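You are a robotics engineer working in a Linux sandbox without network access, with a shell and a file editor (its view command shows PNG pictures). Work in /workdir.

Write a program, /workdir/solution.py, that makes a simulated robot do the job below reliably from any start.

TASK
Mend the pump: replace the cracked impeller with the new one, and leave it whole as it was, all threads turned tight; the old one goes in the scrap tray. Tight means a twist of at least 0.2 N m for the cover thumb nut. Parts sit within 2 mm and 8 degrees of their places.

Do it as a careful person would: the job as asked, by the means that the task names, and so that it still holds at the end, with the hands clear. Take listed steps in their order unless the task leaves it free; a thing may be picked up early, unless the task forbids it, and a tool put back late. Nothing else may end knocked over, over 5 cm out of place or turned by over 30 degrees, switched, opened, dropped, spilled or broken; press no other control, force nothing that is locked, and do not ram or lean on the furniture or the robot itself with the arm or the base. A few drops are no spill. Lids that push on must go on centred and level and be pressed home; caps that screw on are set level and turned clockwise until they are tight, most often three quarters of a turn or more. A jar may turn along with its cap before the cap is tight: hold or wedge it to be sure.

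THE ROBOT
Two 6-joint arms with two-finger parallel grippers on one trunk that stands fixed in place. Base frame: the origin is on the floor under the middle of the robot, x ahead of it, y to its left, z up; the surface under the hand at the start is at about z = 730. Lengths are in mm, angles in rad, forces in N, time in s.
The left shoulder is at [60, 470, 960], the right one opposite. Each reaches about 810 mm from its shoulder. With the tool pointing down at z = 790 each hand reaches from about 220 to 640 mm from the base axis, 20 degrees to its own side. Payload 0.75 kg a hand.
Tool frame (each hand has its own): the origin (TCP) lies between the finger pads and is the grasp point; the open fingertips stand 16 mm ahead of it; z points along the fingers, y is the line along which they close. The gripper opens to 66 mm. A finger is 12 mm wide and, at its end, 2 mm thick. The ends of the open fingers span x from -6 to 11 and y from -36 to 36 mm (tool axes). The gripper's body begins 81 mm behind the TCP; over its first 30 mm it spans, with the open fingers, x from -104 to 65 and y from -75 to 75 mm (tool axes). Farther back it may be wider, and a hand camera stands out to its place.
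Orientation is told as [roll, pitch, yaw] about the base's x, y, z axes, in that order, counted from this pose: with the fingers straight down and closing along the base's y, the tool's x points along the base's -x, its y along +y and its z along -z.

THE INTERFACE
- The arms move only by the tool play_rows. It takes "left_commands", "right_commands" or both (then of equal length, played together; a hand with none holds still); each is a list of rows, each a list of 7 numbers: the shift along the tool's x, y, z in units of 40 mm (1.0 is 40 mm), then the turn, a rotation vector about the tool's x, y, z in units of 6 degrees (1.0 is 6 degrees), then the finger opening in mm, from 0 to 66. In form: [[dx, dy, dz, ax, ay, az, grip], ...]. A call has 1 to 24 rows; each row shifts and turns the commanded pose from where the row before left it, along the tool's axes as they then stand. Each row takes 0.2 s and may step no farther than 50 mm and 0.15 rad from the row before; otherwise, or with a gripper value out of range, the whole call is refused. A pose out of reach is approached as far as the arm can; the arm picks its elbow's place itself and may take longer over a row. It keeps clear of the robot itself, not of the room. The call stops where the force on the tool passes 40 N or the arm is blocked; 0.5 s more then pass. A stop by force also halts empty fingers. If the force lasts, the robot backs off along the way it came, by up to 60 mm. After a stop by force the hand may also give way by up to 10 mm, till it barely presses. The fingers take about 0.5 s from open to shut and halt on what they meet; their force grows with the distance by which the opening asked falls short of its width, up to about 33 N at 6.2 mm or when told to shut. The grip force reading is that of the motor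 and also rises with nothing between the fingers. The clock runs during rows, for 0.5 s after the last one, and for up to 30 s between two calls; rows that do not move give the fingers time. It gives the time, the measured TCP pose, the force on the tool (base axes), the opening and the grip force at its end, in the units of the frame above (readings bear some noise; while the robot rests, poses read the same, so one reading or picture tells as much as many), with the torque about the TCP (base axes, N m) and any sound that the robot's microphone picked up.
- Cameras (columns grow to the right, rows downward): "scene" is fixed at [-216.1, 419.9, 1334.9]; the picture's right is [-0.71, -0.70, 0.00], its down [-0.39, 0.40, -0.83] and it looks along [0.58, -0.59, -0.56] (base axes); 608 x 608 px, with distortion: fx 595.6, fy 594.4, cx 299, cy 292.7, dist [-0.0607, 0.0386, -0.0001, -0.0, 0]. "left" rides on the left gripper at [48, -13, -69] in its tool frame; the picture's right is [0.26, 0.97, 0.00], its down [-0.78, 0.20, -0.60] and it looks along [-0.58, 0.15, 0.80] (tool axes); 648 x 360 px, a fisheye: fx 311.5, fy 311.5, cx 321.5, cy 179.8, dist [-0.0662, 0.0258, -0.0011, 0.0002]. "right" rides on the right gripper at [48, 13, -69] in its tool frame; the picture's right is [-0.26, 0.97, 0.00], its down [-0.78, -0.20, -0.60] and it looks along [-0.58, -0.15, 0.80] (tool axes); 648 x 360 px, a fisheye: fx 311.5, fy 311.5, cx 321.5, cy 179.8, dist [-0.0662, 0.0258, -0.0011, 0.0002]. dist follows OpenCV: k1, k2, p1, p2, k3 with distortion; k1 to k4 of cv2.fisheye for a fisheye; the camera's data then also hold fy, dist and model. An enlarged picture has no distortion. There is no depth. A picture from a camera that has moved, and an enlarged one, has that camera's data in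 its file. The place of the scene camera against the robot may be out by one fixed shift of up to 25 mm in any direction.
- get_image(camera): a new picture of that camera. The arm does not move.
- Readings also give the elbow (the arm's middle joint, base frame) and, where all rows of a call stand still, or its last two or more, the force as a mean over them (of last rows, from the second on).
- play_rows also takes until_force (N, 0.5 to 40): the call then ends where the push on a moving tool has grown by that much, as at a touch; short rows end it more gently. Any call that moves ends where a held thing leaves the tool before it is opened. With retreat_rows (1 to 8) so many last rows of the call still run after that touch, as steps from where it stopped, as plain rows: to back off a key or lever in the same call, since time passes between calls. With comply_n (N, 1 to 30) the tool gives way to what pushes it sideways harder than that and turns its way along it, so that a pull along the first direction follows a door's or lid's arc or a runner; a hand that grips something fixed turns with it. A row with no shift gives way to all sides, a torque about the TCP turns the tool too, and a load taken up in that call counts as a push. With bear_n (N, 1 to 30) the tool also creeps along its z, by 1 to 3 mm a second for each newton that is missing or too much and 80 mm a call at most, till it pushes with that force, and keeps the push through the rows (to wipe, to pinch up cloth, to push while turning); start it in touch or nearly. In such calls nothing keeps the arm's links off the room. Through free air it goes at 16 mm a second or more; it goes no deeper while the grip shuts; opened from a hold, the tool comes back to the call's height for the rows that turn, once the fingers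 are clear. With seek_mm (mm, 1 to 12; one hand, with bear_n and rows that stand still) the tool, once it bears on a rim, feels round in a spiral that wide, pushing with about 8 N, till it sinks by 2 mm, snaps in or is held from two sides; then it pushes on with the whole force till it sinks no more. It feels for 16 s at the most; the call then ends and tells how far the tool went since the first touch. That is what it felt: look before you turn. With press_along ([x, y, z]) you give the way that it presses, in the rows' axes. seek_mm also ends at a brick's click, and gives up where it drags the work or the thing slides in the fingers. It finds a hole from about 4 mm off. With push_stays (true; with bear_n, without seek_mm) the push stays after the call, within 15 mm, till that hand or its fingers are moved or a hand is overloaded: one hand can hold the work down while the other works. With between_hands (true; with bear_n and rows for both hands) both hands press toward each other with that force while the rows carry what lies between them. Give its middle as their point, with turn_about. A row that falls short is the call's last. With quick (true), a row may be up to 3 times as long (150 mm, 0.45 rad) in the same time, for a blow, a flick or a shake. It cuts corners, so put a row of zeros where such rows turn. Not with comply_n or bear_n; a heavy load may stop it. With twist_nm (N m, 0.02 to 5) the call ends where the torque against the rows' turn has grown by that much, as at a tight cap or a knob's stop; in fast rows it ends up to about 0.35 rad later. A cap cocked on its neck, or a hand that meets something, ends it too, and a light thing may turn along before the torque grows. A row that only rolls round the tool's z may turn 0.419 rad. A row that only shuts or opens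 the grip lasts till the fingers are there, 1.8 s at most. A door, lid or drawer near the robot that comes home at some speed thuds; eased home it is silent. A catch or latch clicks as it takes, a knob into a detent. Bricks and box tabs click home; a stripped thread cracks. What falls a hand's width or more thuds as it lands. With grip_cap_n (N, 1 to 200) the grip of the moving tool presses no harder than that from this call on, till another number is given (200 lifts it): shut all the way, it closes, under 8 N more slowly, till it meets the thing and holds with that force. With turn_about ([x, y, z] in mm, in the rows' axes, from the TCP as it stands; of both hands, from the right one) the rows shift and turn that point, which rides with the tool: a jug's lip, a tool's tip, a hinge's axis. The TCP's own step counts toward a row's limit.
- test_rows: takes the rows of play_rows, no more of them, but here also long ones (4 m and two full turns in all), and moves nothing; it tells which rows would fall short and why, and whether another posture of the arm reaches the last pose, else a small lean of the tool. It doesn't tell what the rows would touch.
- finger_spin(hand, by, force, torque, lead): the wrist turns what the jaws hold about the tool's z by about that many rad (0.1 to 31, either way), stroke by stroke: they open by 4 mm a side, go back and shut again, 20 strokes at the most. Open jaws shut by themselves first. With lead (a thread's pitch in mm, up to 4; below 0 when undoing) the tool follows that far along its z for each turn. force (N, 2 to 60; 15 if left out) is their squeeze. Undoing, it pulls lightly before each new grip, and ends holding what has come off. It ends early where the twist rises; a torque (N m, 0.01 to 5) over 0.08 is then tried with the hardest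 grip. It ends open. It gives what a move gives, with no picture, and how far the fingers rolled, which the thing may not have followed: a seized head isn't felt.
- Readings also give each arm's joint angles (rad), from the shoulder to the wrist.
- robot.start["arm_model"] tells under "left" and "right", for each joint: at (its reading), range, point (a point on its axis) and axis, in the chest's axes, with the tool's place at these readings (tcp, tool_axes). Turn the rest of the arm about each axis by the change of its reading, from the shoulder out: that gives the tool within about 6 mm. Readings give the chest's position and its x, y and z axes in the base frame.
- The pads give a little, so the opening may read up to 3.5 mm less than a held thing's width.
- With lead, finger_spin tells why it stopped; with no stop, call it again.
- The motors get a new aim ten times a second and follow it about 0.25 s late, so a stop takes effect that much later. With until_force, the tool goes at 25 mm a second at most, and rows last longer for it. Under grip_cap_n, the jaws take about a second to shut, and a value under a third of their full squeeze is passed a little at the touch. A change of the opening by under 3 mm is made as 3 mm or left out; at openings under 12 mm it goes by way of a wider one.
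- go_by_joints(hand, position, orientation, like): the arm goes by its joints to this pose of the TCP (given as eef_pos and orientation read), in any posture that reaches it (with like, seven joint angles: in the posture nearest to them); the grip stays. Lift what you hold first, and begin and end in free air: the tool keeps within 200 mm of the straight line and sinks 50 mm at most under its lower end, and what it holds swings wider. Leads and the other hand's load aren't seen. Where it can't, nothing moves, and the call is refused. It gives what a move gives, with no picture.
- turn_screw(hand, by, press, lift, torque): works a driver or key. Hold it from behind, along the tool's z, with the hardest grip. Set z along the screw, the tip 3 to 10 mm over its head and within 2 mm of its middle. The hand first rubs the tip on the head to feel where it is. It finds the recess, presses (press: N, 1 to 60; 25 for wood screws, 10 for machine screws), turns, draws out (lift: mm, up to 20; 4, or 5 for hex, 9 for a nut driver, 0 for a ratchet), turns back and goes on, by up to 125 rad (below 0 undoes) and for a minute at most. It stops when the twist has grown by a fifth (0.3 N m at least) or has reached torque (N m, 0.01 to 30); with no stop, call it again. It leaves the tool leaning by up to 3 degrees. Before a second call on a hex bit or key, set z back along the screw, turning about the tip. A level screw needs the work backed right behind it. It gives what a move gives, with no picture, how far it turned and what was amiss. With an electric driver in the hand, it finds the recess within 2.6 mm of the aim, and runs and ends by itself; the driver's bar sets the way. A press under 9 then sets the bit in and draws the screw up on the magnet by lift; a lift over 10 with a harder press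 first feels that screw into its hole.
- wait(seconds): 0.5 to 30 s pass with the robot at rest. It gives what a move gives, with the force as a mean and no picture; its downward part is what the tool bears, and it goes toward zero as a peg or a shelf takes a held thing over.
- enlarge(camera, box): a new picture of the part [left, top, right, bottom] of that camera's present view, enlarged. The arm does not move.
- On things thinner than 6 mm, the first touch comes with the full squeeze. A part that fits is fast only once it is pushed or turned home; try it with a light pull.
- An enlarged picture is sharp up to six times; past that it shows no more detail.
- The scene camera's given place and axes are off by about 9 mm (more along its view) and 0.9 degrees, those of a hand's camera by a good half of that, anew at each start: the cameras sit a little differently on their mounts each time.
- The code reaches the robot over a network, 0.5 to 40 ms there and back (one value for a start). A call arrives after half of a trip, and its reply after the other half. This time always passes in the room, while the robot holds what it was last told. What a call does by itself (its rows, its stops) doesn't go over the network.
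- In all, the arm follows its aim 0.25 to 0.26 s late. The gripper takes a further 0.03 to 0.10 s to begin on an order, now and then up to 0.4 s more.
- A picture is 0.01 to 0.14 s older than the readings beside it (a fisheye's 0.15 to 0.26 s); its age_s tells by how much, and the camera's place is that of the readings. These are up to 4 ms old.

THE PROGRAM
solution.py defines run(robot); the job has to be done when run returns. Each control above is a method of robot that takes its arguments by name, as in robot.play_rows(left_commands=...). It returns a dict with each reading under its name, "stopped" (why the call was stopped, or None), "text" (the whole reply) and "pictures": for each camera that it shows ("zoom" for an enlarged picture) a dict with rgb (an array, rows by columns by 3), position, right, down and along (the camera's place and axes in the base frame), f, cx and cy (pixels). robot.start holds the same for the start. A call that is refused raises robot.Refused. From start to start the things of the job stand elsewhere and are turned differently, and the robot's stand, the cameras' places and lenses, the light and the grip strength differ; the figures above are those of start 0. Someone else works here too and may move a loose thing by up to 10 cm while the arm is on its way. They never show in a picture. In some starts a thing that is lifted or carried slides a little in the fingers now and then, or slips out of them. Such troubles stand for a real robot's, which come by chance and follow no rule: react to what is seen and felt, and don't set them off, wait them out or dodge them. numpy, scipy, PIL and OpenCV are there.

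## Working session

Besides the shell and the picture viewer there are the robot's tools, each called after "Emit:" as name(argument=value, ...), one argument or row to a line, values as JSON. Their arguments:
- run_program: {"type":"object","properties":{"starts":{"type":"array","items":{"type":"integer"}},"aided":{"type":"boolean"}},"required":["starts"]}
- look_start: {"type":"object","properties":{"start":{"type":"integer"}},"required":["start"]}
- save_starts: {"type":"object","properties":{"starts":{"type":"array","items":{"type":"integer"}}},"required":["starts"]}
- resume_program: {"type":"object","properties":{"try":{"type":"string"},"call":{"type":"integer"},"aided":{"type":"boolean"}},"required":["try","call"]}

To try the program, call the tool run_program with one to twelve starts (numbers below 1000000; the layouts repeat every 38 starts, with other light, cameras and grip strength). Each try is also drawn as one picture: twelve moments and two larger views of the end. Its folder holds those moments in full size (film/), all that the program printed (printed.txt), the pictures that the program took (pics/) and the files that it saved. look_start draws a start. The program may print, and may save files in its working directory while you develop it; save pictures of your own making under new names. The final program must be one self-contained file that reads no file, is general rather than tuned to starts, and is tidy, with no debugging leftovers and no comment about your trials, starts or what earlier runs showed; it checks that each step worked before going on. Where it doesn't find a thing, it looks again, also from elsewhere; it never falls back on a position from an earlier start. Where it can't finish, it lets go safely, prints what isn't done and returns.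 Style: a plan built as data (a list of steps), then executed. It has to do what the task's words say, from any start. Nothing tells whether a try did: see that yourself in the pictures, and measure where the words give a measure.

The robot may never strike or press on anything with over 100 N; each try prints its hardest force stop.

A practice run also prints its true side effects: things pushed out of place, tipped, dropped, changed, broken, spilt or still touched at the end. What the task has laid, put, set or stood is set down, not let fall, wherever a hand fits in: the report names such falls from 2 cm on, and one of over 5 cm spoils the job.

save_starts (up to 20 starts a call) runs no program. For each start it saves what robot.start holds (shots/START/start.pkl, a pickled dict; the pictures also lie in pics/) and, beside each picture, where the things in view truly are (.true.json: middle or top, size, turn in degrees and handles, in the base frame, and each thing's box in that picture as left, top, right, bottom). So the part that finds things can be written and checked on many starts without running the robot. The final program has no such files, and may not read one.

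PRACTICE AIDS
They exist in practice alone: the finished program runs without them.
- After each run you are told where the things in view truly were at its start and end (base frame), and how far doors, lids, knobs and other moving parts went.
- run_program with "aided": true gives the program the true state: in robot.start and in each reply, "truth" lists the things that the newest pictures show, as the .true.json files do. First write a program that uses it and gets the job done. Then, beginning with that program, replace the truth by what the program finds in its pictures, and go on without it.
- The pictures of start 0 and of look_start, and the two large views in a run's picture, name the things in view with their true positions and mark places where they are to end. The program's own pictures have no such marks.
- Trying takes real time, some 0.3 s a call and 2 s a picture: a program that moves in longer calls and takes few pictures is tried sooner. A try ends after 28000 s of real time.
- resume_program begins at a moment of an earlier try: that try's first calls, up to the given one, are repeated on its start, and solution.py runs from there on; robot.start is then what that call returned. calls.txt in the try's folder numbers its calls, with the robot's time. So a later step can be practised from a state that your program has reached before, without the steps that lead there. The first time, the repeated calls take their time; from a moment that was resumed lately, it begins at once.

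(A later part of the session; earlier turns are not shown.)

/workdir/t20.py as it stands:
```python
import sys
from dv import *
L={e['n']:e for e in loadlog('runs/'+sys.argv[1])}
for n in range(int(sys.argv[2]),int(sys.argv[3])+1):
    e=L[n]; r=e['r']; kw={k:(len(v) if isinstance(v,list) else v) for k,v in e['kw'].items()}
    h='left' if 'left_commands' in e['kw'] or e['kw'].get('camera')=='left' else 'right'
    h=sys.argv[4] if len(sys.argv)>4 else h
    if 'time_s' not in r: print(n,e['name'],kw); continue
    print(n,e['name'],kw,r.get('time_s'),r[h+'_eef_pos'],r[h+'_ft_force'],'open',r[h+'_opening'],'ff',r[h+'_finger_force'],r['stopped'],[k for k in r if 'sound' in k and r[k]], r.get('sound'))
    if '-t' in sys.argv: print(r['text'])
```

```bash
cd /workdir; grep -v "pump OK\|after wait\|lags\|^ \[" runs/024_start0/dev.txt | cut -c1-250 | tail -130
```

```text
[257 465s] r hold new impeller 0.66/270 waist [3.5 0.  9.6] change [ 0.3 -1.4  0.6] (347.1,54.2,808.1 y-59.3 t4.2) T(350,47,830 y-179 t5) open 17.0
[261 472s]    settled 3 [ 1.64 -0.75  0.4 ] [ 0.1  -0.16 -0.18]
[261 472s] TRIAL new impeller 0 0
[261 472s] before seek [-1.47 -1.04 30.6  -0.19 -0.    0.18] T(349,47,835 y177 t9) F=[-3.8, -6.5, -1.3] M=[0.24, -0.09, -0.07] open=17.3 ff=15.6 lag=[ -5.  -3. -28.  -3.   3. -19.]
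[262 490s] SEEK None ['the right tool went since the first touch: [0.2, 0.4, -1.0]']
[262 490s] after seek [-3.01  1.71 25.79  0.55  0.91  0.78] T(349,48,830 y177 t4) F=[1.3, 6.9, 13.8] M=[-0.29, 0.29, 0.09] open=17.0 ff=15.2 lag=[ -1.  -5. -44. -19.  37.   6.]
[265 492s] r hold new impeller 0.68/268 waist [3.6 0.3 8.6] change [-0.1 -2.   4.8] (345.7,54.4,808.9 y-63.9 t3.3) T(349,48,830 y177 t4) open 17.0
[266 496s] lifted [-0.19  2.36 30.07  0.49  2.53 -3.43] F=[-3.4, -4.5, -3.8] M=[0.24, -0.09, -0.07] open=17.0 ff=14.8 lag=[  5. -38. -25.   9.  11.  -1.]
[270 499s] r hold new impeller 0.66/263 waist [3.6 0.3 8.8] change [-0.2 -0.3  0.2] (353.6,49.1,811.7 y-63.4 t2.7) T(357,43,834 y177 t3) open 17.0
[274 507s]    settled 3 [ 0.98 -0.38  4.37] [ 0.21 -0.32 -0.03]
[274 507s] TRIAL new impeller 0 -1.5
[274 507s] before seek [ 0.48 -1.41 26.63 -0.38 -0.02  0.03] T(349,44,831 y-179 t1) F=[5.5, 7.3, 0.3] M=[-0.21, 0.14, 0.01] open=17.0 ff=14.9 lag=[ 12. -26. -14.   8.   8.   3.]
[275 527s] SEEK None ['the right tool went since the first touch: [0.0, 0.2, -0.2]']
[275 527s] after seek [-1.06  0.79  0.17  0.82  0.78 -0.03] T(350,45,804 y-180 t0) F=[-3.0, -3.1, 10.2] M=[-0.2, 0.03, 0.18] open=17.0 ff=14.4 lag=[ 12. -46. -72.  -1. 110.  17.]
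[278 529s] r hold new impeller 0.36/194 waist [3.6 0.1 8.6] change [0.3 1.2 0.1] (346.9,50.5,782.4 y-60.5 t0.5) T(350,45,804 y-180 t0) open 17.0
[279 534s] lifted [-0.12 -0.25 22.05 -0.28  0.75 -0.31] F=[-0.7, -1.0, -5.6] M=[0.26, -0.11, -0.02] open=17.0 ff=14.5 lag=[  4. -59. -19.  -1.  16.   7.]
[283 538s] r hold new impeller 0.64/246 waist [3.7 0.2 8.4] change [0.3 1.  0.3] (346.6,51.3,807.0 y-60.3 t0.7) T(351,47,828 y-180 t1) open 16.7
[287 545s]    settled 3 [ 0.49 -0.59 -2.78] [-0.24 -0.14  0.25]
[287 545s] TRIAL new impeller 0 0
[287 545s] before seek [-0.76 -0.13 33.78 -0.    0.28 -0.25] T(350,46,837 y-180 t1) F=[3.8, 5.6, -3.6] M=[0.1, -0.02, -0.01] open=16.7 ff=32.8 lag=[  6. -53. -15.   4.  14.   9.]
[288 564s] SEEK None ['the right tool went since the first touch: [-1.5, -1.3, -0.9]']
[288 564s] after seek [-2.82  4.03 27.27  3.71  2.1   0.63] T(351,49,831 y-179 t4) F=[-1.6, -3.0, 3.8] M=[0.28, -0.26, -0.03] open=16.7 ff=32.9 lag=[   7.  -15. -123.  -10.  152.   48.]
[291 566s] r hold new impeller 0.69/260 waist [3.6 0.  8.8] change [-0.1 -0.   0.3] (347.5,53.7,808.7 y-59.5 t3.8) T(350,48,830 y-179 t4) open 16.7
[292 570s] lifted [-3.8  -1.59 36.78  2.02  2.34 -0.8 ] F=[1.0, 0.4, -5.3] M=[0.18, -0.17, -0.02] open=16.7 ff=33.2 lag=[ -2. -53. -17.   2.  -1. -16.]
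[296 574s] r hold new impeller 0.63/271 waist [ 4.  -0.1  8.3] change [-0.1 -0.6 -0.2] (335.3,52.9,819.0 y-61.5 t3.1) T(339,47,840 y179 t3) open 17.0
[300 581s]    settled 3 [ 0.36 -0.76  0.7 ] [0.12 0.26 0.36]
[300 581s] TRIAL new impeller 0 0
[300 581s] before seek [-0.84  0.07 30.3   0.17 -0.24 -0.36] T(350,46,833 y-180 t0) F=[0.9, -0.3, 1.0] M=[-0.22, 0.1, 0.04] open=17.0 ff=8.5 lag=[ -3. -15.  -8.   2. -12. -23.]
[301 599s] SEEK None ['the right tool went since the first touch: [-0.5, -0.7, -1.6]']
[301 599s] after seek [-1.92  2.3  27.17  1.45  0.15 -0.41] T(351,48,830 y179 t4) F=[-7.4, -15.9, 9.7] M=[0.11, -0.07, 0.06] open=17.3 ff=7.0 lag=[ -5.  -6. -39.   5.  33. -21.]
[304 601s] r hold new impeller 0.66/259 waist [ 3.8 -0.1  8.8] change [ 0.3 -2.4  1. ] (347.9,54.9,808.8 y-61.4 t3.5) T(351,48,830 y179 t4) open 17.3
[308 607s] r pump no 0.39/490 arm [-0.   0.2  0.1 -0.1  0.  -0.1]  
[308 607s] r seated new impeller [ 0.05 -0.12 -0.19  0.03  0.03  0.24] no 0.01/166 arm [-0. -0. -0.  0. -0. -0.] (346.4,50.1,781.8 y-59.8 t0.0) T(352,49,831 y179 t4)
[308 607s] choose cover 5.42 ('right', array([346.46,  50.17, 810.  ]))
[312 612s] r pump no 0.53/352 arm [ 0.8  0.7  0.1 -0.2  0.1 -0.1]  
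[312 612s] r resight cover OK 0.91/142 arm [ 0.1  0.   0.3 -0.  -0.   0. ] (344.2,-110.1,730.2 y30.4 t0.1) T(347,-114,741 y30 t0)
[315 616s] r resight cover OK 0.89/181 arm [-0.  -0.   0.2 -0.  -0.1 -0. ] (343.4,-111.1,730.2 y30.3 t0.1) T(347,-114,741 y30 t0)
[321 624s]    settled 5 [ 0.26 -0.01  0.94] [ 0.33 -0.52 -0.16]
[322 626s] grip cover F=[0.3, 0.1, -0.7] M=[-0.01, 0.07, -0.02] open=29.6 ff=32.6 lag=[ -9. -38.  -3. -13.  14.   8.]
[326 631s] r hold cover 0.78/162 waist [ 2.1 -0.1 10.4] change [-0.3 -0.2  0.6] (340.4,-113.2,841.6 y29.7 t1.1) T(344,-117,852 y29 t1) open 29.6
[326 631s] r pump no 0.39/209 arm [-0.4  0.7 -0.3 -0.  -0.2 -0.1]  
[326 631s] choose cover 2.85 ('right', array([346.46,  50.17, 810.  ]))
[330 636s] r hold cover 0.86/164 waist [ 2.1 -0.1 10.3] change [0.1 0.7 0.2] (285.5,83.2,848.3 y-0.4 t1.2) T(289,78,859 y-1 t1) open 29.6
[330 636s] r pump no 0.44/374 arm [-0.4  0.3  0.1 -0.1 -0.1 -0. ]  
[334 640s] r hold cover 0.74/181 waist [ 2.2 -0.1 10.4] change [-0.4 -0.4 -0.5] (347.1,50.4,837.3 y0.1 t0.4) T(351,45,848 y-1 t0) open 29.6
[338 645s]    settled 3 [-1.25 -0.95 -6.83] [-0.37  0.43  0.04]
[338 645s] TRIAL cover 0 0
[338 645s] before seek [ 1.25  0.95 25.83  0.37 -0.43 -0.04] T(351,46,846 y-1 t4) F=[-5.3, -8.8, 16.3] M=[-0.24, 0.2, 0.09] open=29.6 ff=33.0 lag=[-7. 11.  0. -1. -0. -3.]
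[339 661s] SEEK stopped in row 2 (right hand): it sank and bears again, or is held from two sides; the commanded pose is now the measured one ['the right tool went since the first touch: [-0.1, 2.3, -4.2]']
[339 661s] after seek [ 0.69  2.97 21.43 -0.53  0.19 -0.27] T(351,48,843 y-1 t4) F=[-2.5, -3.6, 1.1] M=[0.06, 0.0, -0.02] open=29.6 ff=33.4 lag=[ -9. -17.  41.  -1. -32.  -9.]
[342 663s] r hold cover 0.77/167 waist [ 1.5 -0.1  9.5] change [ 0.4 -3.5  1.8] (347.9,54.4,834.3 y-2.1 t3.1) T(351,49,845 y-1 t4) open 29.6
[343 664s] lifted [ 1.18  4.12 34.02  2.95 -1.57 -2.06] F=[2.0, 4.4, -5.9] M=[0.21, -0.1, 0.02] open=29.6 ff=33.2 lag=[  1. -41.  -3.  -2.   3.   2.]
[345 666s] r hold cover 0.72/168 waist [ 1.7 -0.   9.5] change [ 0.1 -0.3 -0.1] (347.6,54.1,844.4 y-1.9 t3.6) T(351,48,855 y-1 t5) open 29.6
[349 672s]    settled 3 [-1.25 -2.69 -7.23] [-0.7   0.44 -0.14]
[349 672s] TRIAL cover 2 0
[349 672s] before seek [ 3.25  2.69 26.23  0.7  -0.44  0.14] T(353,47,847 y1 t4) F=[1.3, 4.4, 16.7] M=[-0.21, 0.2, 0.05] open=29.6 ff=33.4 lag=[-4. 33. 10. -5. -2.  3.]
[350 685s] SEEK stopped in row 2 (right hand): it sank and bears again, or is held from two sides; the commanded pose is now the measured one ['the right tool went since the first touch: [-0.8, -3.9, -5.2]']
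[350 685s] after seek [ 2.12 -1.65 20.86  0.1  -0.12 -1.06] T(352,44,842 y-1 t5) F=[-2.4, -2.8, 3.2] M=[0.05, -0.16, -0.02] open=29.6 ff=32.7 lag=[ -3.  36. -13.  -0.   6. -18.]
[353 687s] r hold cover 0.87/160 waist [ 1.3 -0.1  9.1] change [-0.2 -3.8  0.2] (349.0,49.7,831.8 y-1.3 t4.0) T(352,44,842 y-1 t5) open 29.6
[354 689s] lifted [ 2.48 -0.7  25.8   3.47 -1.7  -1.28] F=[0.4, -0.8, -4.3] M=[0.18, -0.18, 0.02] open=29.6 ff=33.0 lag=[  0. -29.  -6.   0.   4.  -0.]
[356 690s] r hold cover 0.83/160 waist [ 1.6 -0.1  9.2] change [ 0.  -0.8 -0.5] (348.6,49.2,836.3 y-0.8 t4.6) T(352,44,847 y-1 t5) open 29.6
[360 695s]    settled 3 [-1.88 -0.69 -6.67] [-0.48  0.44  0.1 ]
[360 695s] TRIAL cover 0 -2.5
[360 695s] before seek [ 1.88 -1.81 25.67  0.48 -0.44 -0.1 ] T(351,43,846 y-1 t4) F=[4.8, 6.4, 20.7] M=[-0.33, 0.01, 0.09] open=29.6 ff=33.2 lag=[  1.  39.  29.   7. -16.   3.]
[361 698s] SEEK stopped in row 2 (right hand): it sank and bears again, or is held from two sides; the commanded pose is now the measured one ['the right tool went since the first touch: [-2.0, -2.4, -8.2]']
[361 698s] after seek [-0.63 -4.29 17.52 -0.4   0.32 -0.32] T(349,41,838 y-1 t1) F=[-0.7, -0.1, -0.2] M=[-0.12, -0.04, -0.03] open=29.6 ff=32.8 lag=[  1.  26.  27.   4. -21.  -0.]
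[364 700s] r hold cover 0.87/151 waist [ 1.4 -0.1  9.1] change [ 0.2 -0.9  0.7] (346.2,46.3,827.6 y-1.1 t0.4) T(349,41,838 y-1 t1) open 29.6
[364 700s] r pump no 0.78/53 arm [ 0.1  0.1  0.  -0.   0.  -0. ]  
[365 702s] lifted [-0.86 -4.8  21.39 -0.12 -0.03 -1.03] F=[-0.8, -0.7, -9.1] M=[0.33, -0.14, 0.02] open=29.6 ff=33.0 lag=[ -0. -26.  -7.   0.   9.   1.]
[367 704s] r hold cover 0.83/151 waist [ 1.5 -0.1  9.2] change [ 0.1 -0.4 -0.2] (345.5,45.3,831.7 y-0.8 t0.3) T(349,40,843 y-1 t1) open 29.6
[367 704s] r pump no 0.80/51 arm [-0.1  0.1 -0.  -0.  -0.   0. ]  
[371 709s]    settled 3 [-0.64  2.58  9.29] [ 0.81 -0.22 -0.13]
[371 709s] TRIAL cover -1.2 1.2
[371 709s] before seek [-0.56 -1.38  9.71 -0.81  0.22  0.13] T(349,44,830 y0 t0) F=[2.3, 2.0, -8.9] M=[0.4, -0.17, 0.09] open=29.6 ff=32.7 lag=[  7. -31.  -7.   9.   7.   7.]
[372 728s] SEEK None ['the right tool went since the first touch: [0.7, -1.8, 0.5]']
[372 728s] after seek [ 0.4  -0.71  0.66  1.76 -0.38 -1.8 ] T(350,44,821 y0 t0) F=[-9.6, -9.3, 8.6] M=[-0.01, -0.29, 0.15] open=29.6 ff=33.3 lag=[  12.   13. -127.   -3.  127.  -19.]
[375 730s] r hold cover 0.75/155 waist [ 0.9 -0.1  9.7] change [-0.4  1.9 -2.3] (347.0,49.8,810.2 y0.4 t0.7) T(350,44,821 y-1 t0) open 29.6
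[379 734s] r seated cover [ 0.12 -0.14 -0.08 -0.03  0.36  0.18] OK 0.95/118 arm [ 0.  0. -0.  0. -0. -0.] (346.6,50.0,809.9 y0.2 t0.4) T(351,44,821 y0 t0)
[379 734s] choose right thumb nut 1.25 ('right', array([346.46,  -3.83, 815.  ]))
[384 741s] r resight right thumb nut OK 0.77/149 arm [ 0.  -0.1 -0.1  0.  -0.  -0. ] (416.2,-80.9,730.0 y179.7 t0.0) T(420,-85,737 y-138 t0)
[389 747s] r resight right thumb nut OK 0.86/159 arm [-0.  0.  0. -0. -0. -0.] (416.1,-81.1,730.0 y179.7 t0.0) T(420,-85,737 y-138 t0)
[393 752s]    settled 3 [-0.11 -0.5  -0.07] [ 0.1  -0.41  0.15]
[394 754s] grip right thumb nut F=[-1.5, -1.4, -0.3] M=[0.06, -0.03, -0.06] open=24.1 ff=33.5 lag=[ 12. -36.  -5.   9.   1. -11.]
[398 759s] r hold right thumb nut 0.89/155 waist [ 0.7 -0.1 10.4] change [ 0.1 -0.3 -0. ] (417.7,-79.0,848.9 y179.6 t0.8) T(421,-84,856 y-138 t1) open 24.1
[398 759s] r pump no 0.67/23 arm [-0.2 -0.1 -0.   0.  -0.   0. ]  
[398 759s] choose right thumb nut 0.96 ('right', array([346.46,  -3.83, 815.  ]))
[402 764s] r hold right thumb nut 0.87/154 waist [ 0.7 -0.1 10.6] change [0.1 0.7 0.3] (347.4,-3.3,839.1 y-120.3 t0.7) T(351,-8,846 y-77 t0) open 24.1
[405 768s]    settled 2 [ 0.41 -0.4   0.34] [-0.27 -0.03  0.07]
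[405 768s] TRIAL right thumb nut 0 0
[405 768s] before seek [-0.14 -0.55 13.66 -0.16  0.22 -0.07] T(350,-8,835 y-77 t1) F=[7.5, 12.3, -1.2] M=[-0.26, 0.09, 0.0] open=24.1 ff=33.1 lag=[ 10. -59.   3.   7.  -5. -13.]
[406 786s] SEEK None ['the right tool went since the first touch: [-0.4, -0.5, -0.9]']
[406 786s] after seek [ 0.18 -0.11  5.78  0.57  4.06 -0.98] T(350,-9,828 y-76 t0) F=[-6.7, -18.9, 13.0] M=[0.07, -0.28, 0.04] open=24.1 ff=33.1 lag=[   7.  -10. -118.   18.  136.  -35.]
[409 788s] r hold right thumb nut 0.86/159 waist [ 0.4 -0.2  9.9] change [-0.   4.4 -0. ] (346.4,-4.2,821.4 y-121.0 t0.6) T(350,-9,828 y-76 t0) open 24.1
[410 791s] lifted [-2.72 -7.12 21.09  0.1   0.24 -0.59] F=[-0.1, -0.1, -5.7] M=[0.18, -0.18, 0.02] open=24.1 ff=32.9 lag=[-10. -62.  -9.  -8.  15.  -0.]
[412 792s] r hold right thumb nut 0.86/158 waist [ 0.6 -0.1  9.7] change [0.  0.5 0.2] (341.5,2.2,837.0 y-120.8 t0.2) T(345,-3,844 y-76 t1) open 24.1
[416 797s]    settled 3 [-0.57 -1.06 -2.63] [-0.42  0.46  0.02]
[416 797s] TRIAL right thumb nut 2 0
[416 797s] before seek [-2.2   1.7  16.63  0.19  0.59 -0.02] T(353,-8,838 y-75 t2) F=[-6.4, -10.2, -0.1] M=[0.22, -0.17, -0.01] open=24.1 ff=32.8 lag=[-15. -25.  -3. -12.  13.  -1.]
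[417 809s] SEEK stopped in row 2 (right hand): it sank and bears again, or is held from two sides; the commanded pose is now the measured one ['the right tool went since the first touch: [3.6, 5.0, -10.5]']
[417 809s] after seek [-11.67   2.22   2.41  -0.08   1.17  -0.22] T(359,1,825 y-77 t24) F=[-1.4, -3.6, -0.2] M=[0.03, -0.08, 0.01] open=24.1 ff=33.0 lag=[-13. -72.  35. -18.  32.  -1.]
[420 811s] r hold right thumb nut 0.78/153 waist [-1.6 -0.1  9.4] change [-0.8 25.7  1.3] (353.7,4.4,818.8 y-121.4 t24.5) T(359,2,825 y-77 t24) open 24.1
[421 814s] lifted [-11.9    2.12  36.    -0.85 -23.52  -1.32] F=[-0.1, -1.9, -4.6] M=[0.23, -0.12, -0.04] open=24.1 ff=33.4 lag=[  0. -31.  -7.  -1.   4.   2.]
[423 815s] r hold right thumb nut 0.82/152 waist [-1.7 -0.1  9.5] change [-0.   0.4  0.1] (354.6,5.9,851.4 y-121.4 t23.9) T(359,2,858 y-77 t23) open 24.1
[427 821s]    settled 3 [2.18 0.51 0.71] [ 0.12  0.01 -0.38]
[427 821s] TRIAL right thumb nut 0 -2.5
[427 821s] before seek [ 3.7  -0.38 13.29  0.07 -0.1   0.38] T(348,-12,835 y-73 t1) F=[-5.4, -6.6, 1.0] M=[0.21, -0.17, -0.04] open=24.1 ff=32.9 lag=[ -2.  17. -11.  -2.   4.   2.]
[428 824s] SEEK stopped in row 2 (right hand): it sank and bears again, or is held from two sides; the commanded pose is now the measured one ['the right tool went since the first touch: [0.7, 0.7, -5.4]']
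[428 824s] after seek [ 0.17 -0.    6.84 -0.15  0.4   0.39] T(350,-9,828 y-73 t0) F=[-2.2, -3.8, 2.9] M=[0.05, -0.18, -0.03] open=24.1 ff=32.6 lag=[  0.  -3.  -5. -23.  27.  22.]
[431 826s] r hold right thumb nut 0.77/150 waist [-2.  -0.1  9.9] change [-0.1  1.2  0.7] (346.7,-3.7,821.5 y-120.1 t1.0) T(350,-9,828 y-73 t0) open 24.1
[432 828s] lifted [ 0.57  0.1  23.87 -0.6  -0.76  0.02] F=[-0.4, -1.2, -4.8] M=[0.18, -0.13, -0.01] open=24.1 ff=33.2 lag=[  0. -26. -10.   2.   5.   2.]
[434 829s] r hold right thumb nut 0.73/150 waist [-2.  -0.1  9.9] change [ 0.   0.4 -0. ] (346.7,-4.0,839.5 y-120.0 t1.2) T(350,-9,846 y-73 t0) open 24.1
[438 834s]    settled 3 [ 0.75 -0.55  0.8 ] [-0.01 -0.18 -0.09]
[438 834s] TRIAL right thumb nut -1.2 1.2
[438 834s] before seek [-0.54 -2.57 13.2  -0.16 -0.08  0.09] T(348,-8,835 y-73 t1) F=[-3.2, -3.8, 1.0] M=[0.07, -0.09, 0.01] open=24.1 ff=32.5 lag=[-3. 10. -7. -2.  8. -0.]
[439 839s] SEEK stopped in row 2 (right hand): it sank and bears again, or is held from two sides; the commanded pose is now the measured one ['the right tool went since the first touch: [-0.2, -4.2, -6.4]']
[439 839s] after seek [ 0.08 -0.13  6.05  0.02  1.81 -0.15] T(350,-9,828 y-73 t0) F=[-2.2, -3.5, 5.2] M=[-0.02, -0.07, 0.02] open=24.1 ff=32.5 lag=[  1.   3. -42. -24.  83.  24.]
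[442 842s] r hold right thumb nut 0.76/146 waist [-2.5 -0.1 10.1] change [-0.1  3.   0.6] (346.3,-3.7,821.3 y-120.8 t1.1) T(350,-9,828 y-73 t0) open 24.1
[446 846s] r seated right thumb nut [ 0.39 -0.09  0.29 -0.17 -0.23 -0.14] OK 0.92/159 arm [-0.  -0.   0.1 -0.  -0.  -0. ] (346.2,-4.1,821.3 y-120.1 t0.3) T(350,-9,828 y-73 t0)
[456 860s]    settled 3 [-0.66  0.71  0.44] [ 0.17 -0.02  0.33]
[457 862s] grip right thumb nut F=[-2.7, -1.0, -0.3] M=[0.07, 0.0, -0.09] open=24.5 ff=32.5 lag=[-1. -8. -1.  2.  1. -4.]
[458 865s] stroke T(350,-9,827 y-31 t0) F=[4.1, 6.6, 1.2] M=[-0.2, 0.11, 0.01] open=24.1 ff=32.8 lag=[ -0. -12.   2.   2.  -1.   9.]
[460 870s]    settled 0 [-1.28 -0.31 -1.97] [0.16 0.19 0.27]
[461 871s] grip right thumb nut F=[4.0, 6.7, -0.3] M=[-0.2, 0.13, 0.0] open=24.1 ff=32.8 lag=[ 0. -8. -3.  1.  4.  5.]
[462 874s] stroke T(350,-9,826 y8 t0) F=[3.5, 6.6, 0.2] M=[-0.19, 0.22, 0.03] open=24.1 ff=32.7 lag=[-1. -9. -4.  3.  5. 11.]
[466 881s]    settled 2 [-0.67 -0.97 -1.68] [-0.21  0.06 -0.24]
[467 882s] grip right thumb nut F=[-0.6, -1.5, 0.3] M=[0.02, -0.04, 0.0] open=24.8 ff=33.0 lag=[ 2. -8. -3.  4.  1. -4.]
[468 885s] stroke T(350,-9,825 y48 t0) F=[3.0, 5.1, 0.4] M=[-0.29, 0.11, 0.08] open=24.8 ff=33.0 lag=[ -1. -11.   1.   7.  -1.  11.]
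[472 892s]    settled 2 [-0.47 -0.45 -0.37] [-0.12  0.12 -0.25]
[473 893s] grip right thumb nut F=[4.3, 6.6, 0.1] M=[-0.22, 0.12, 0.02] open=24.1 ff=33.2 lag=[ 1. -8. -1.  5.  1. -1.]
[473 893s] DONE experiment cpu 51.64
```

```bash
cd /workdir && grep -v "pump OK\|after wait\|lags\|^ \[" runs/024_start0/dev.txt | cut -c1-250 | head -24; python t20.py 024_start0 14 30 right | cut -c1-200
```

```text
[208 0s] choose new impeller 6.36 ('right', array([346.46,  50.17, 782.  ]))
[214 380s] r pump no 0.79/17 arm [-0.3  0.6  0.2 -0.1 -0.  -0.2]  
[214 380s] r resight new impeller OK 0.85/230 arm [-0.1 -0.   0.  -0.   0.1  0. ] (267.8,-198.2,730.0 y-22.3 t0.0) T(271,-202,752 y-142 t0)
[217 384s] r pump no 0.62/32 arm [-0.7  1.   0.3 -0.2 -0.  -0.4]  
[217 384s] r resight new impeller OK 0.84/281 arm [-0.1 -0.1  0.9 -0.  -0.1 -0. ] (267.9,-198.1,730.1 y-22.1 t0.0) T(271,-202,752 y-142 t0)
[219 388s]    settled 1 [-0.44 -0.65  0.11] [-0.1  -0.1   0.15]
[221 392s] grip new impeller F=[0.3, 1.0, 0.2] M=[-0.12, 0.18, 0.07] open=15.6 ff=3.3 lag=[ -1.  -4.   0. -16.   1.  12.]
[225 396s] r hold new impeller 0.77/296 waist [ 2.1 -0.2 10.4] change [-0.1  0.1  0. ] (271.8,-199.2,847.7 y-22.2 t0.9) T(275,-204,869 y-142 t1) open 15.6
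[225 396s] r pump no 0.98/25 arm [-0.1  0.5  0.3 -0.2  0.  -0.1]  
[225 396s] choose new impeller 3.61 ('right', array([346.46,  50.17, 782.  ]))
[231 404s] r hold new impeller 0.66/290 waist [ 2.3 -0.2 10.6] change [0.4 0.6 0.5] (349.3,46.6,821.1 y-61.6 t1.6) T(352,42,844 y179 t1) open 14.6
[235 412s]    settled 3 [-1.07  0.98  1.53] [ 0.06  0.03 -0.34]
[235 412s] TRIAL new impeller 0 0
[235 412s] before seek [ 1.38  0.43 29.47 -0.   -0.07  0.34] T(351,43,834 y-179 t0) F=[6.6, 9.4, -0.9] M=[-0.15, 0.08, 0.01] open=14.6 ff=5.6 lag=[  3. -23.   6.   3.   3.   6.]
[236 418s] SEEK stopped in row 2 (right hand): it sank and bears again, or is held from two sides; the commanded pose is now the measured one ['the right tool went since the first touch: [-1.2, 1.7, -11.9]']
[236 418s] after seek [-2.74  4.54 13.46  1.7   0.89  0.42] T(351,47,818 y178 t6) F=[-4.0, -5.7, 0.4] M=[0.18, -0.13, 0.06] open=17.3 ff=6.9 lag=[  1. -34. -34.  -2.  88.  15.]
[239 420s] r hold new impeller 0.48/225 waist [ 3.2 -0.1  9.8] change [-0.2  5.7  3. ] (347.0,50.1,796.0 y-62.4 t4.0) T(351,46,818 y178 t5) open 17.3
[240 425s] lifted [ 0.27 -1.94 30.87 -3.77 -2.71 -2.15] F=[0.2, -2.5, -5.6] M=[0.21, -0.14, 0.03] open=17.3 ff=7.2 lag=[  0. -29.  -7.   1.   3.   1.]
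[244 429s] r hold new impeller 0.68/255 waist [ 3.   0.1 10.3] change [ 1.2 -2.5 -0.7] (344.8,50.1,811.1 y-61.7 t2.2) T(349,46,833 y179 t2) open 17.3
[248 436s]    settled 3 [-0.76 -1.23 -2.02] [-0.01 -0.04 -0.13]
[248 436s] TRIAL new impeller 1.5 0
[248 436s] before seek [ 0.06  2.57 33.02 -0.03  0.03  0.13] T(352,46,837 y-180 t0) F=[-1.4, -1.5, -4.1] M=[-0.01, -0.01, 0.0] open=17.3 ff=6.7 lag=[ -3. -25.  -6.   3.  -5.  -4.]
[249 456s] SEEK None ['the right tool went since the first touch: [-0.1, -0.5, -0.9]']
[249 456s] after seek [-5.49 13.   27.2   4.13  1.81  2.53] T(357,54,831 y-177 t5) F=[3.6, 4.0, 9.3] M=[0.22, -0.4, 0.02] open=17.7 ff=7.3 lag=[ -0. -17. -60. -21. 112.  68.]Traceback (most recent call last):
  File "/workdir/t20.py", line 5, in <module>
    e=L[n]; r=e['r']; kw={k:(len(v) if isinstance(v,list) else v) for k,v in e['kw'].items()}
      ~^^^
KeyError: 14
```

```bash
cd /workdir && sed -n 163,204p runs/022_start0/dev.txt | cut -c1-230
```

```text
[222 393s] grip new impeller F=[2.3, 1.9, 0.9] M=[-0.09, 0.18, 0.05] open=17.0 ff=2.6 lag=[  1.   1.  -1. -14.   3.  11.]
[226 398s] r hold new impeller 0.63/229 waist [-0.7 -0.7 13.9] change [-0.9  2.8 -1.8] (270.5,-197.5,844.7 y-19.7 t3.1) T(274,-204,869 y-141 t1) open 16.7
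[226 398s] r pump no 0.97/28 arm [-0.   0.6  0.4 -0.2  0.1 -0.1]  
[226 398s] choose new impeller 3.58 ('right', array([346.46,  50.17, 782.  ]))
[230 404s] r hold new impeller 0.55/227 waist [-1.1 -0.7 14.9] change [-0.1  1.3 -1.6] (345.4,48.1,821.5 y-58.4 t2.2) T(346,42,847 y179 t3) open 16.3
[230 404s] r pump OK 0.62/386 arm [-0.6  0.3  0.4 -0.3 -0.1  0. ]  
[236 413s]    settled 5 [-0.4  -0.26 -1.07] [-0.02 -0.06  0.16]
[237 414s]   lower 31.43 [-0.05  0.71 31.43  0.24  0.08 -0.21] T(347,42,839 y178 t4) F=[0.0, 1.1, 2.6] M=[-0.2, 0.16, -0.02] open=16.3 ff=1.8 lag=[ 1.  8. 13.  6. -7. -8.]
[238 416s]   lower 28.33 [-0.03  0.7  28.33  0.24  0.08 -0.2 ] T(348,42,836 y178 t4) F=[1.4, 2.5, 1.6] M=[-0.16, 0.15, 0.01] open=16.3 ff=2.0 lag=[ 1.  8. 12.  7. -7. -8.]
[239 417s]   lower 27.0 [-0.14  0.72 27.    0.15  0.01 -0.2 ] T(347,42,835 y178 t4) F=[1.2, 1.5, 2.3] M=[-0.21, 0.18, 0.0] open=16.3 ff=2.4 lag=[  1.   6.  15.   8. -11.  -9.]
[240 419s]   lower 24.14 [-0.36  1.11 24.14  0.35  0.03 -0.23] T(348,43,832 y178 t4) F=[3.1, 3.1, 3.6] M=[-0.25, 0.1, 0.02] open=16.3 ff=2.0 lag=[  0.   8.  14.   9.  -7. -10.]
[241 420s]   lower 23.87 [-0.59  1.28 23.87  0.44  0.1  -0.12] T(348,43,832 y178 t4) F=[-1.4, -0.7, 2.3] M=[-0.11, 0.09, 0.03] open=16.3 ff=2.5 lag=[-2.  9. 13.  8. -5. -8.]
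[242 421s]   lower 20.02 [-0.52  1.29 20.02  0.31 -0.01 -0.12] T(348,43,828 y178 t4) F=[0.7, 2.8, 2.5] M=[-0.21, 0.14, 0.05] open=16.3 ff=2.9 lag=[-2.  5. 16.  9. -7. -8.]
[243 423s]   lower 18.63 [-0.26  1.4  18.63  0.35  0.03 -0.12] T(349,43,827 y178 t6) F=[3.2, 4.7, 3.1] M=[-0.19, 0.08, 0.06] open=16.7 ff=4.0 lag=[-1.  6. 15.  8. -6. -7.]
[244 424s]   lower 16.33 [-0.2   1.09 16.33  0.32  0.07 -0.21] T(349,43,824 y178 t6) F=[-0.4, 1.6, 2.6] M=[-0.13, 0.13, -0.02] open=17.3 ff=5.9 lag=[-1.  9. 14.  8. -8. -9.]
[245 426s]   lower 15.15 [-0.24  1.55 15.15  0.44  0.1  -0.11] T(349,43,823 y178 t6) F=[2.1, 3.7, 3.2] M=[-0.16, 0.09, 0.02] open=17.3 ff=6.2 lag=[-1.  8. 12.  8. -3. -6.]
[246 427s]   lower 13.58 [-0.39  1.45 13.58  0.53  0.18 -0.22] T(349,43,822 y178 t6) F=[2.8, 3.1, 4.3] M=[-0.15, 0.12, 0.03] open=17.3 ff=7.0 lag=[-2. 12. 10.  8. -3. -9.]
[247 428s]   lower 13.67 [-0.51  1.51 13.67  0.42  0.3  -0.18] T(349,43,822 y178 t6) F=[-6.7, -9.8, 0.0] M=[0.13, -0.13, 0.0] open=17.3 ff=6.4 lag=[-0. 10. -6.  4.  5. -5.]
[248 430s]   lower 14.35 [-0.44  1.62 14.35  0.41  0.14 -0.15] T(349,43,822 y178 t6) F=[-4.3, -6.8, 0.7] M=[0.09, 0.05, -0.01] open=17.3 ff=6.2 lag=[ 0. 12. -2.  7.  0. -7.]
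[250 430s] r hold new impeller 0.51/241 waist [ 0.6 -0.5 12. ] change [-0.4 -3.9  1.6] (347.0,51.4,798.5 y-61.6 t4.3) T(349,43,822 y178 t6) open 17.3
[250 430s] r pump OK 0.94/367 arm [ 0.1  0.1  0.4 -0.1  0.  -0. ]  
[253 435s] r hold new impeller 0.68/269 waist [ 1.6 -0.3 10.5] change [ 0.3 -1.6  0.3] (346.2,51.1,818.5 y-61.7 t5.7) T(349,43,841 y178 t6) open 17.3
[253 435s] r pump OK 0.70/331 arm [-0.2 -0.1  0.  -0.   0.  -0. ]  
[258 442s]    settled 4 [-0.17  0.15  0.82] [ 0.04  0.17 -0.06]
[259 443s]   lower 26.44 [-0.51 -0.7  26.44 -0.15  0.01  0.06] T(349,44,832 y-180 t1) F=[2.0, 2.3, 1.4] M=[-0.23, 0.07, 0.04] open=17.3 ff=6.4 lag=[  1.   5.  17.   2. -10.   2.]
[260 444s]   lower 22.18 [-0.42 -0.48 22.18  0.1   0.09 -0.01] T(349,44,827 y-180 t1) F=[3.6, 5.3, 4.7] M=[-0.21, 0.06, 0.0] open=17.3 ff=6.0 lag=[ 0.  9.  9.  3. -2.  1.]
[261 446s]   lower 21.92 [-1.12  0.93 21.92  0.31  0.29 -0.41] T(350,45,827 y-180 t1) F=[-3.6, -5.4, 4.0] M=[-0.33, 0.1, 0.01] open=17.3 ff=7.2 lag=[ 1. 12.  2.  3. -7. -6.]
[262 447s]   lower 17.39 [-0.77  0.28 17.39  0.22  0.05 -0.09] T(350,45,822 y-180 t1) F=[0.8, 0.3, 3.4] M=[-0.18, 0.11, 0.01] open=17.3 ff=6.3 lag=[-0.  9. 15.  5. -6. -7.]
[263 448s]   lower 14.89 [-0.65  0.35 14.89  0.26  0.08  0.03] T(350,45,820 y-180 t1) F=[2.0, 3.3, 3.7] M=[-0.2, 0.12, 0.01] open=17.3 ff=6.6 lag=[ 0. 10. 13.  5. -5. -4.]
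[264 450s]   lower 11.45 [-0.18 -0.23 11.45  0.09 -0.07  0.03] T(349,45,816 y-180 t1) F=[-1.0, -3.1, 2.3] M=[-0.15, 0.15, 0.0] open=17.3 ff=6.4 lag=[ 0.  8. 11.  6. -7. -4.]
[265 451s]   lower 8.47 [-0.22 -0.17  8.47  0.18  0.    0.09] T(349,45,814 y-180 t2) F=[0.1, 0.5, 3.4] M=[-0.15, 0.08, -0.02] open=17.3 ff=6.7 lag=[ 0. 10. 11.  5. -5. -2.]
[266 453s]   lower 6.68 [-1.1   0.73  6.68  0.3   0.12  0.03] T(350,45,812 y-180 t1) F=[-1.5, -3.4, 1.9] M=[-0.23, 0.1, -0.02] open=17.7 ff=3.6 lag=[-0.  9.  2.  5. -6. -3.]
[267 454s]   lower 3.09 [-0.47  0.37  3.09  0.3   0.12  0.04] T(350,45,808 y-180 t1) F=[2.1, 3.8, 2.1] M=[-0.15, 0.14, 0.01] open=17.7 ff=3.7 lag=[ 1.  9.  9.  5.  0. -2.]
[268 456s]   lower -0.5 [-0.31  0.16 -0.5  -0.11 -0.1  -0.06] T(350,45,805 y-180 t1) F=[-6.5, -11.6, -0.3] M=[0.26, -0.11, 0.04] open=17.7 ff=3.4 lag=[ 1.  3.  9.  5. -7. -4.]
[269 457s]   lower -1.35 [-0.1   1.07 -1.35  0.21 -0.04 -0.09] T(350,45,804 y-180 t0) F=[3.3, 3.3, 13.2] M=[-0.34, 0.24, 0.07] open=17.7 ff=4.4 lag=[  1.   9.  20.   7. -13.  -6.]
[270 459s]   lower -1.31 [-0.16  1.3  -1.31  0.38  0.11  0.03] T(350,45,804 y-180 t0) F=[1.7, 2.0, 14.3] M=[-0.37, 0.29, 0.03] open=17.7 ff=3.8 lag=[  2.  16.  17.   6. -12.  -3.]
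[272 460s] r hold new impeller 0.35/160 waist [ 1.6 -0.2 10.3] change [-0.  -0.2 -0.1] (347.5,50.9,781.0 y-59.9 t0.6) T(350,45,804 y-180 t0) open 17.7
[272 460s] r pump OK 0.94/355 arm [ 0.   0.3  0.1 -0.  -0.   0. ]  
[276 465s] r pump OK 0.78/705 arm [-0.1  0.   0.1 -0.  -0.1 -0.1]  
[276 465s] r seated new impeller [-0.04 -0.23  0.61  0.07  0.17 -0.4 ] OK 0.62/262 arm [-0.  0.  0.  0.  0. -0.] (346.2,50.1,782.6 y-60.4 t0.2) T(350,45,804 y179 t0)
[276 465s] DONE fit the new impeller cpu 52.66
[276 465s] choose cover 5.41 ('right', array([346.46,  50.17, 810.  ]))
```

```bash
cd /workdir; ls; wc -l src/*; cat build.py; cat src/a_geom.py src/b_shapes.py
```

```text
an1.py
an2.py
an3.py
ba.py
build.py
d_models_old.py
devtools.py
dv.py
fit1.pkl
fit2.pkl
lib0.py
mont.py
o1.txt
o2.txt
pics
runs
shots
sim.py
solution.py
src
src_v0
src_v1
start0
t1.py
t10.py
t11.py
t12.py
t13.py
t14.py
t15.py
t16.py
t17.py
t18.py
t19.py
t2.py
t20.py
t21.py
t22.py
t3.py
t4.py
t5.py
t6.py
t7.py
t8.py
t9.py
tab.py
v
vis0.py
x1.py
x2.py
x3.py
x4.py
x_seek.py
z.pkl
   86 src/a_geom.py
   85 src/b_shapes.py
  208 src/c_pics.py
  158 src/d_models.py
  262 src/e_arm.py
  221 src/f_scene.py
  329 src/g_job.py
   45 src/h_plan.py
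 1394 total
"""build.py final | dev [resume_folder call] [steps=N] [x=file]"""
import sys,glob,re
src='\n\n'.join(open(f).read().strip('\n')+'\n' for f in sorted(glob.glob('/workdir/src/[a-y]_*.py')))
a=sys.argv[1:]
if a[0]=='final':
    src=''.join(l for l in src.splitlines(True) if not l.rstrip().endswith('#D'))
else:
    opt=dict(x.split('=') for x in a if '=' in x); a=[x for x in a if '=' not in x]
    src+=open('/workdir/devtools.py').read()+f"\nRESUME={(a[1],int(a[2])) if len(a)>1 else None}\nSTEPS={opt.get('steps')}\n"
    if 'x' in opt: src+=open(opt['x']).read()
compile(src,'solution.py','exec'); open('/workdir/solution.py','w').write(src); print(len(src.splitlines()),'lines')
import copy
from dataclasses import dataclass

import cv2
import numpy as np
from scipy.ndimage import gaussian_filter1d
from scipy.spatial import ConvexHull
from scipy.spatial.transform import Rotation

# ---------------------------------------------------------------- poses

UP = np.array([0.0, 0.0, 1.0])
FINGERS_DOWN = np.diag([-1.0, 1.0, -1.0])


def turn(vector):
    return Rotation.from_rotvec(vector).as_matrix()


def turn_of(matrix):
    return Rotation.from_matrix(matrix[:3, :3]).as_rotvec()


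def frame(place=(0, 0, 0), axes=None):
    pose = np.eye(4)
    pose[:3, 3] = place
    if axes is not None:
        pose[:3, :3] = axes
    return pose


def upright(place, yaw=0.0):
    return frame(place, turn(UP * yaw))


def nudge(six):
    """The pose that shifts by six[:3] and turns by six[3:]."""
    return frame(six[:3], turn(six[3:]))


def six_of(pose):
    return np.r_[pose[:3, 3], turn_of(pose)]


def inv(pose):
    return frame(-pose[:3, :3].T @ pose[:3, 3], pose[:3, :3].T)


def carry(pose, points):
    return np.asarray(points, float) @ pose[:3, :3].T + pose[:3, 3]


def raised(pose, height):
    return frame(UP * height) @ pose


def unit(v):
    return v / (np.linalg.norm(v, axis=-1, keepdims=True) + 1e-12)


def yaw_of(pose):
    return np.arctan2(pose[1, 0] - pose[0, 1], pose[0, 0] + pose[1, 1])


def tilt_of(pose):
    return np.arccos(np.clip(pose[2, 2], -1, 1))


def wrap(angle, period=2 * np.pi):
    return (angle + period / 2) % period - period / 2


def spread(mm, degrees):
    """Standard deviations of a pose, from one or three lengths and angles."""
    return np.r_[np.broadcast_to(mm, 3), np.radians(np.broadcast_to(degrees, 3))]


def pointing_down(place, yaw, lean=0.0):
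    """A tool pose with the fingers down, or leaning forward about their closing line."""
    return frame(place, turn(UP * yaw) @ turn([0, -lean, 0]) @ FINGERS_DOWN)


def wrist_of(tool):
    return tool[..., :3, 3] - 200 * tool[..., :3, 2]


# ---------------------------------------------------------------- shapes

# Steel looks grey, a mirror may look like anything, and shade is darker than what is round it.
GREY, BRASS, BLUE, RED, DARK, STEEL, MIRROR, SHADE = range(8)


def circle(radius, at=(0, 0), sides=32):
    angles = (np.arange(sides) + 0.5) * 2 * np.pi / sides
    return np.c_[np.cos(angles), np.sin(angles)] * radius + at


def hull(*outlines):
    points = np.vstack(outlines)
    return points[ConvexHull(points).vertices]


def oblong(half_x, half_y, radius):
    return hull(*[circle(radius, (sx * (half_x - radius), sy * (half_y - radius)), 12)
                  for sx in (-1, 1) for sy in (-1, 1)])


class Solid:
    """A convex solid between two outlines, with points sampled along its edges."""

    def __init__(self, colour, outline, low, high, top=None, pose=np.eye(4), sure=1.0, step=1.5, bore=None):
        """sure: the weight of its edges; bore: the radius and floor of a hole down the z axis."""
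        count = len(outline)
        a = carry(pose, np.c_[outline, np.full(count, low)])
        b = carry(pose, np.c_[outline if top is None else top, np.full(count, high)])
        a2, b2 = np.roll(a, -1, 0), np.roll(b, -1, 0)
        sides = unit(np.cross(a2 - a, b - a))
        lid = np.tile(pose[:3, 2], (count, 1))
        self.colour, self.bore = colour, bore
        self.normals = np.vstack([sides, lid[0], -lid[0]])
        self.offsets = np.sum(self.normals * np.vstack([a, b[0], a[0]]), 1)
        edges = zip(np.vstack([a, b, a]), np.vstack([a2, b2, b]), np.vstack([sides] * 3),
                    np.vstack([-lid, lid, np.roll(sides, 1, 0)]))
        samples = []
        for start, end, face1, face2 in edges:
            length = np.linalg.norm(end - start)
            n = max(1, round(length / step))
            for k in range(n):
                samples.append(np.r_[start + (end - start) * (k + 0.5) / n, (end - start) / length,
                                     face1, face2, sure * length / n / step])
        self.samples = np.array(samples)

    def cast(self, origin, rays):
        """The distance along each ray to this solid (infinite where it misses)."""
        slope = rays @ self.normals.T
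        slope[np.abs(slope) < 1e-9] = 1e-9
        reach = (self.offsets - self.normals @ origin) / slope
        enter = np.where(slope < 0, reach, -np.inf).max(1)
        leave = np.where(slope > 0, reach, np.inf).min(1)
        if self.bore:
            radius, floor = self.bore
            a, b, c = np.sum(rays[:, :2] ** 2, 1) + 1e-9, rays[:, :2] @ origin[:2], origin[:2] @ origin[:2]
            half = np.sqrt(np.maximum(b * b - a * (c - radius ** 2), 0)) / a
            beyond = np.minimum(half - b / a, (floor - origin[2]) / np.minimum(rays[:, 2], -1e-9))
            enter = np.where(np.abs(enter + b / a) < half, beyond, enter)
        return np.where((enter < leave) & (enter > 0), enter, np.inf)


def placed(solids, pose):
    """Copies of solids, moved (or squashed) by a matrix."""
    copies, back = [copy.copy(solid) for solid in solids], np.linalg.inv(pose)[:3, :3]
    for solid in copies:
        points, ways, face1, face2, sure = np.split(solid.samples, [3, 6, 9, 12], 1)
        solid.samples = np.c_[carry(pose, points), ways @ pose[:3, :3].T, unit(face1 @ back), unit(face2 @ back), sure]
        solid.normals = solid.normals @ back
        solid.offsets = solid.offsets + solid.normals @ pose[:3, 3]
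    return copies


def cast(bodies, rays):
    """Distance to, and colour of, what rays from a camera meet among (solids, pose) pairs."""
    distance, colour = np.full(len(rays), np.inf), np.full(len(rays), GREY)
    for solids, pose in bodies:
        origin, local = inv(pose)[:3, 3], rays @ pose[:3, :3]
        for solid in solids:
            hit = solid.cast(origin, local)
            colour[hit < distance] = solid.colour
            distance = np.minimum(distance, hit)
    return distance, colour
```

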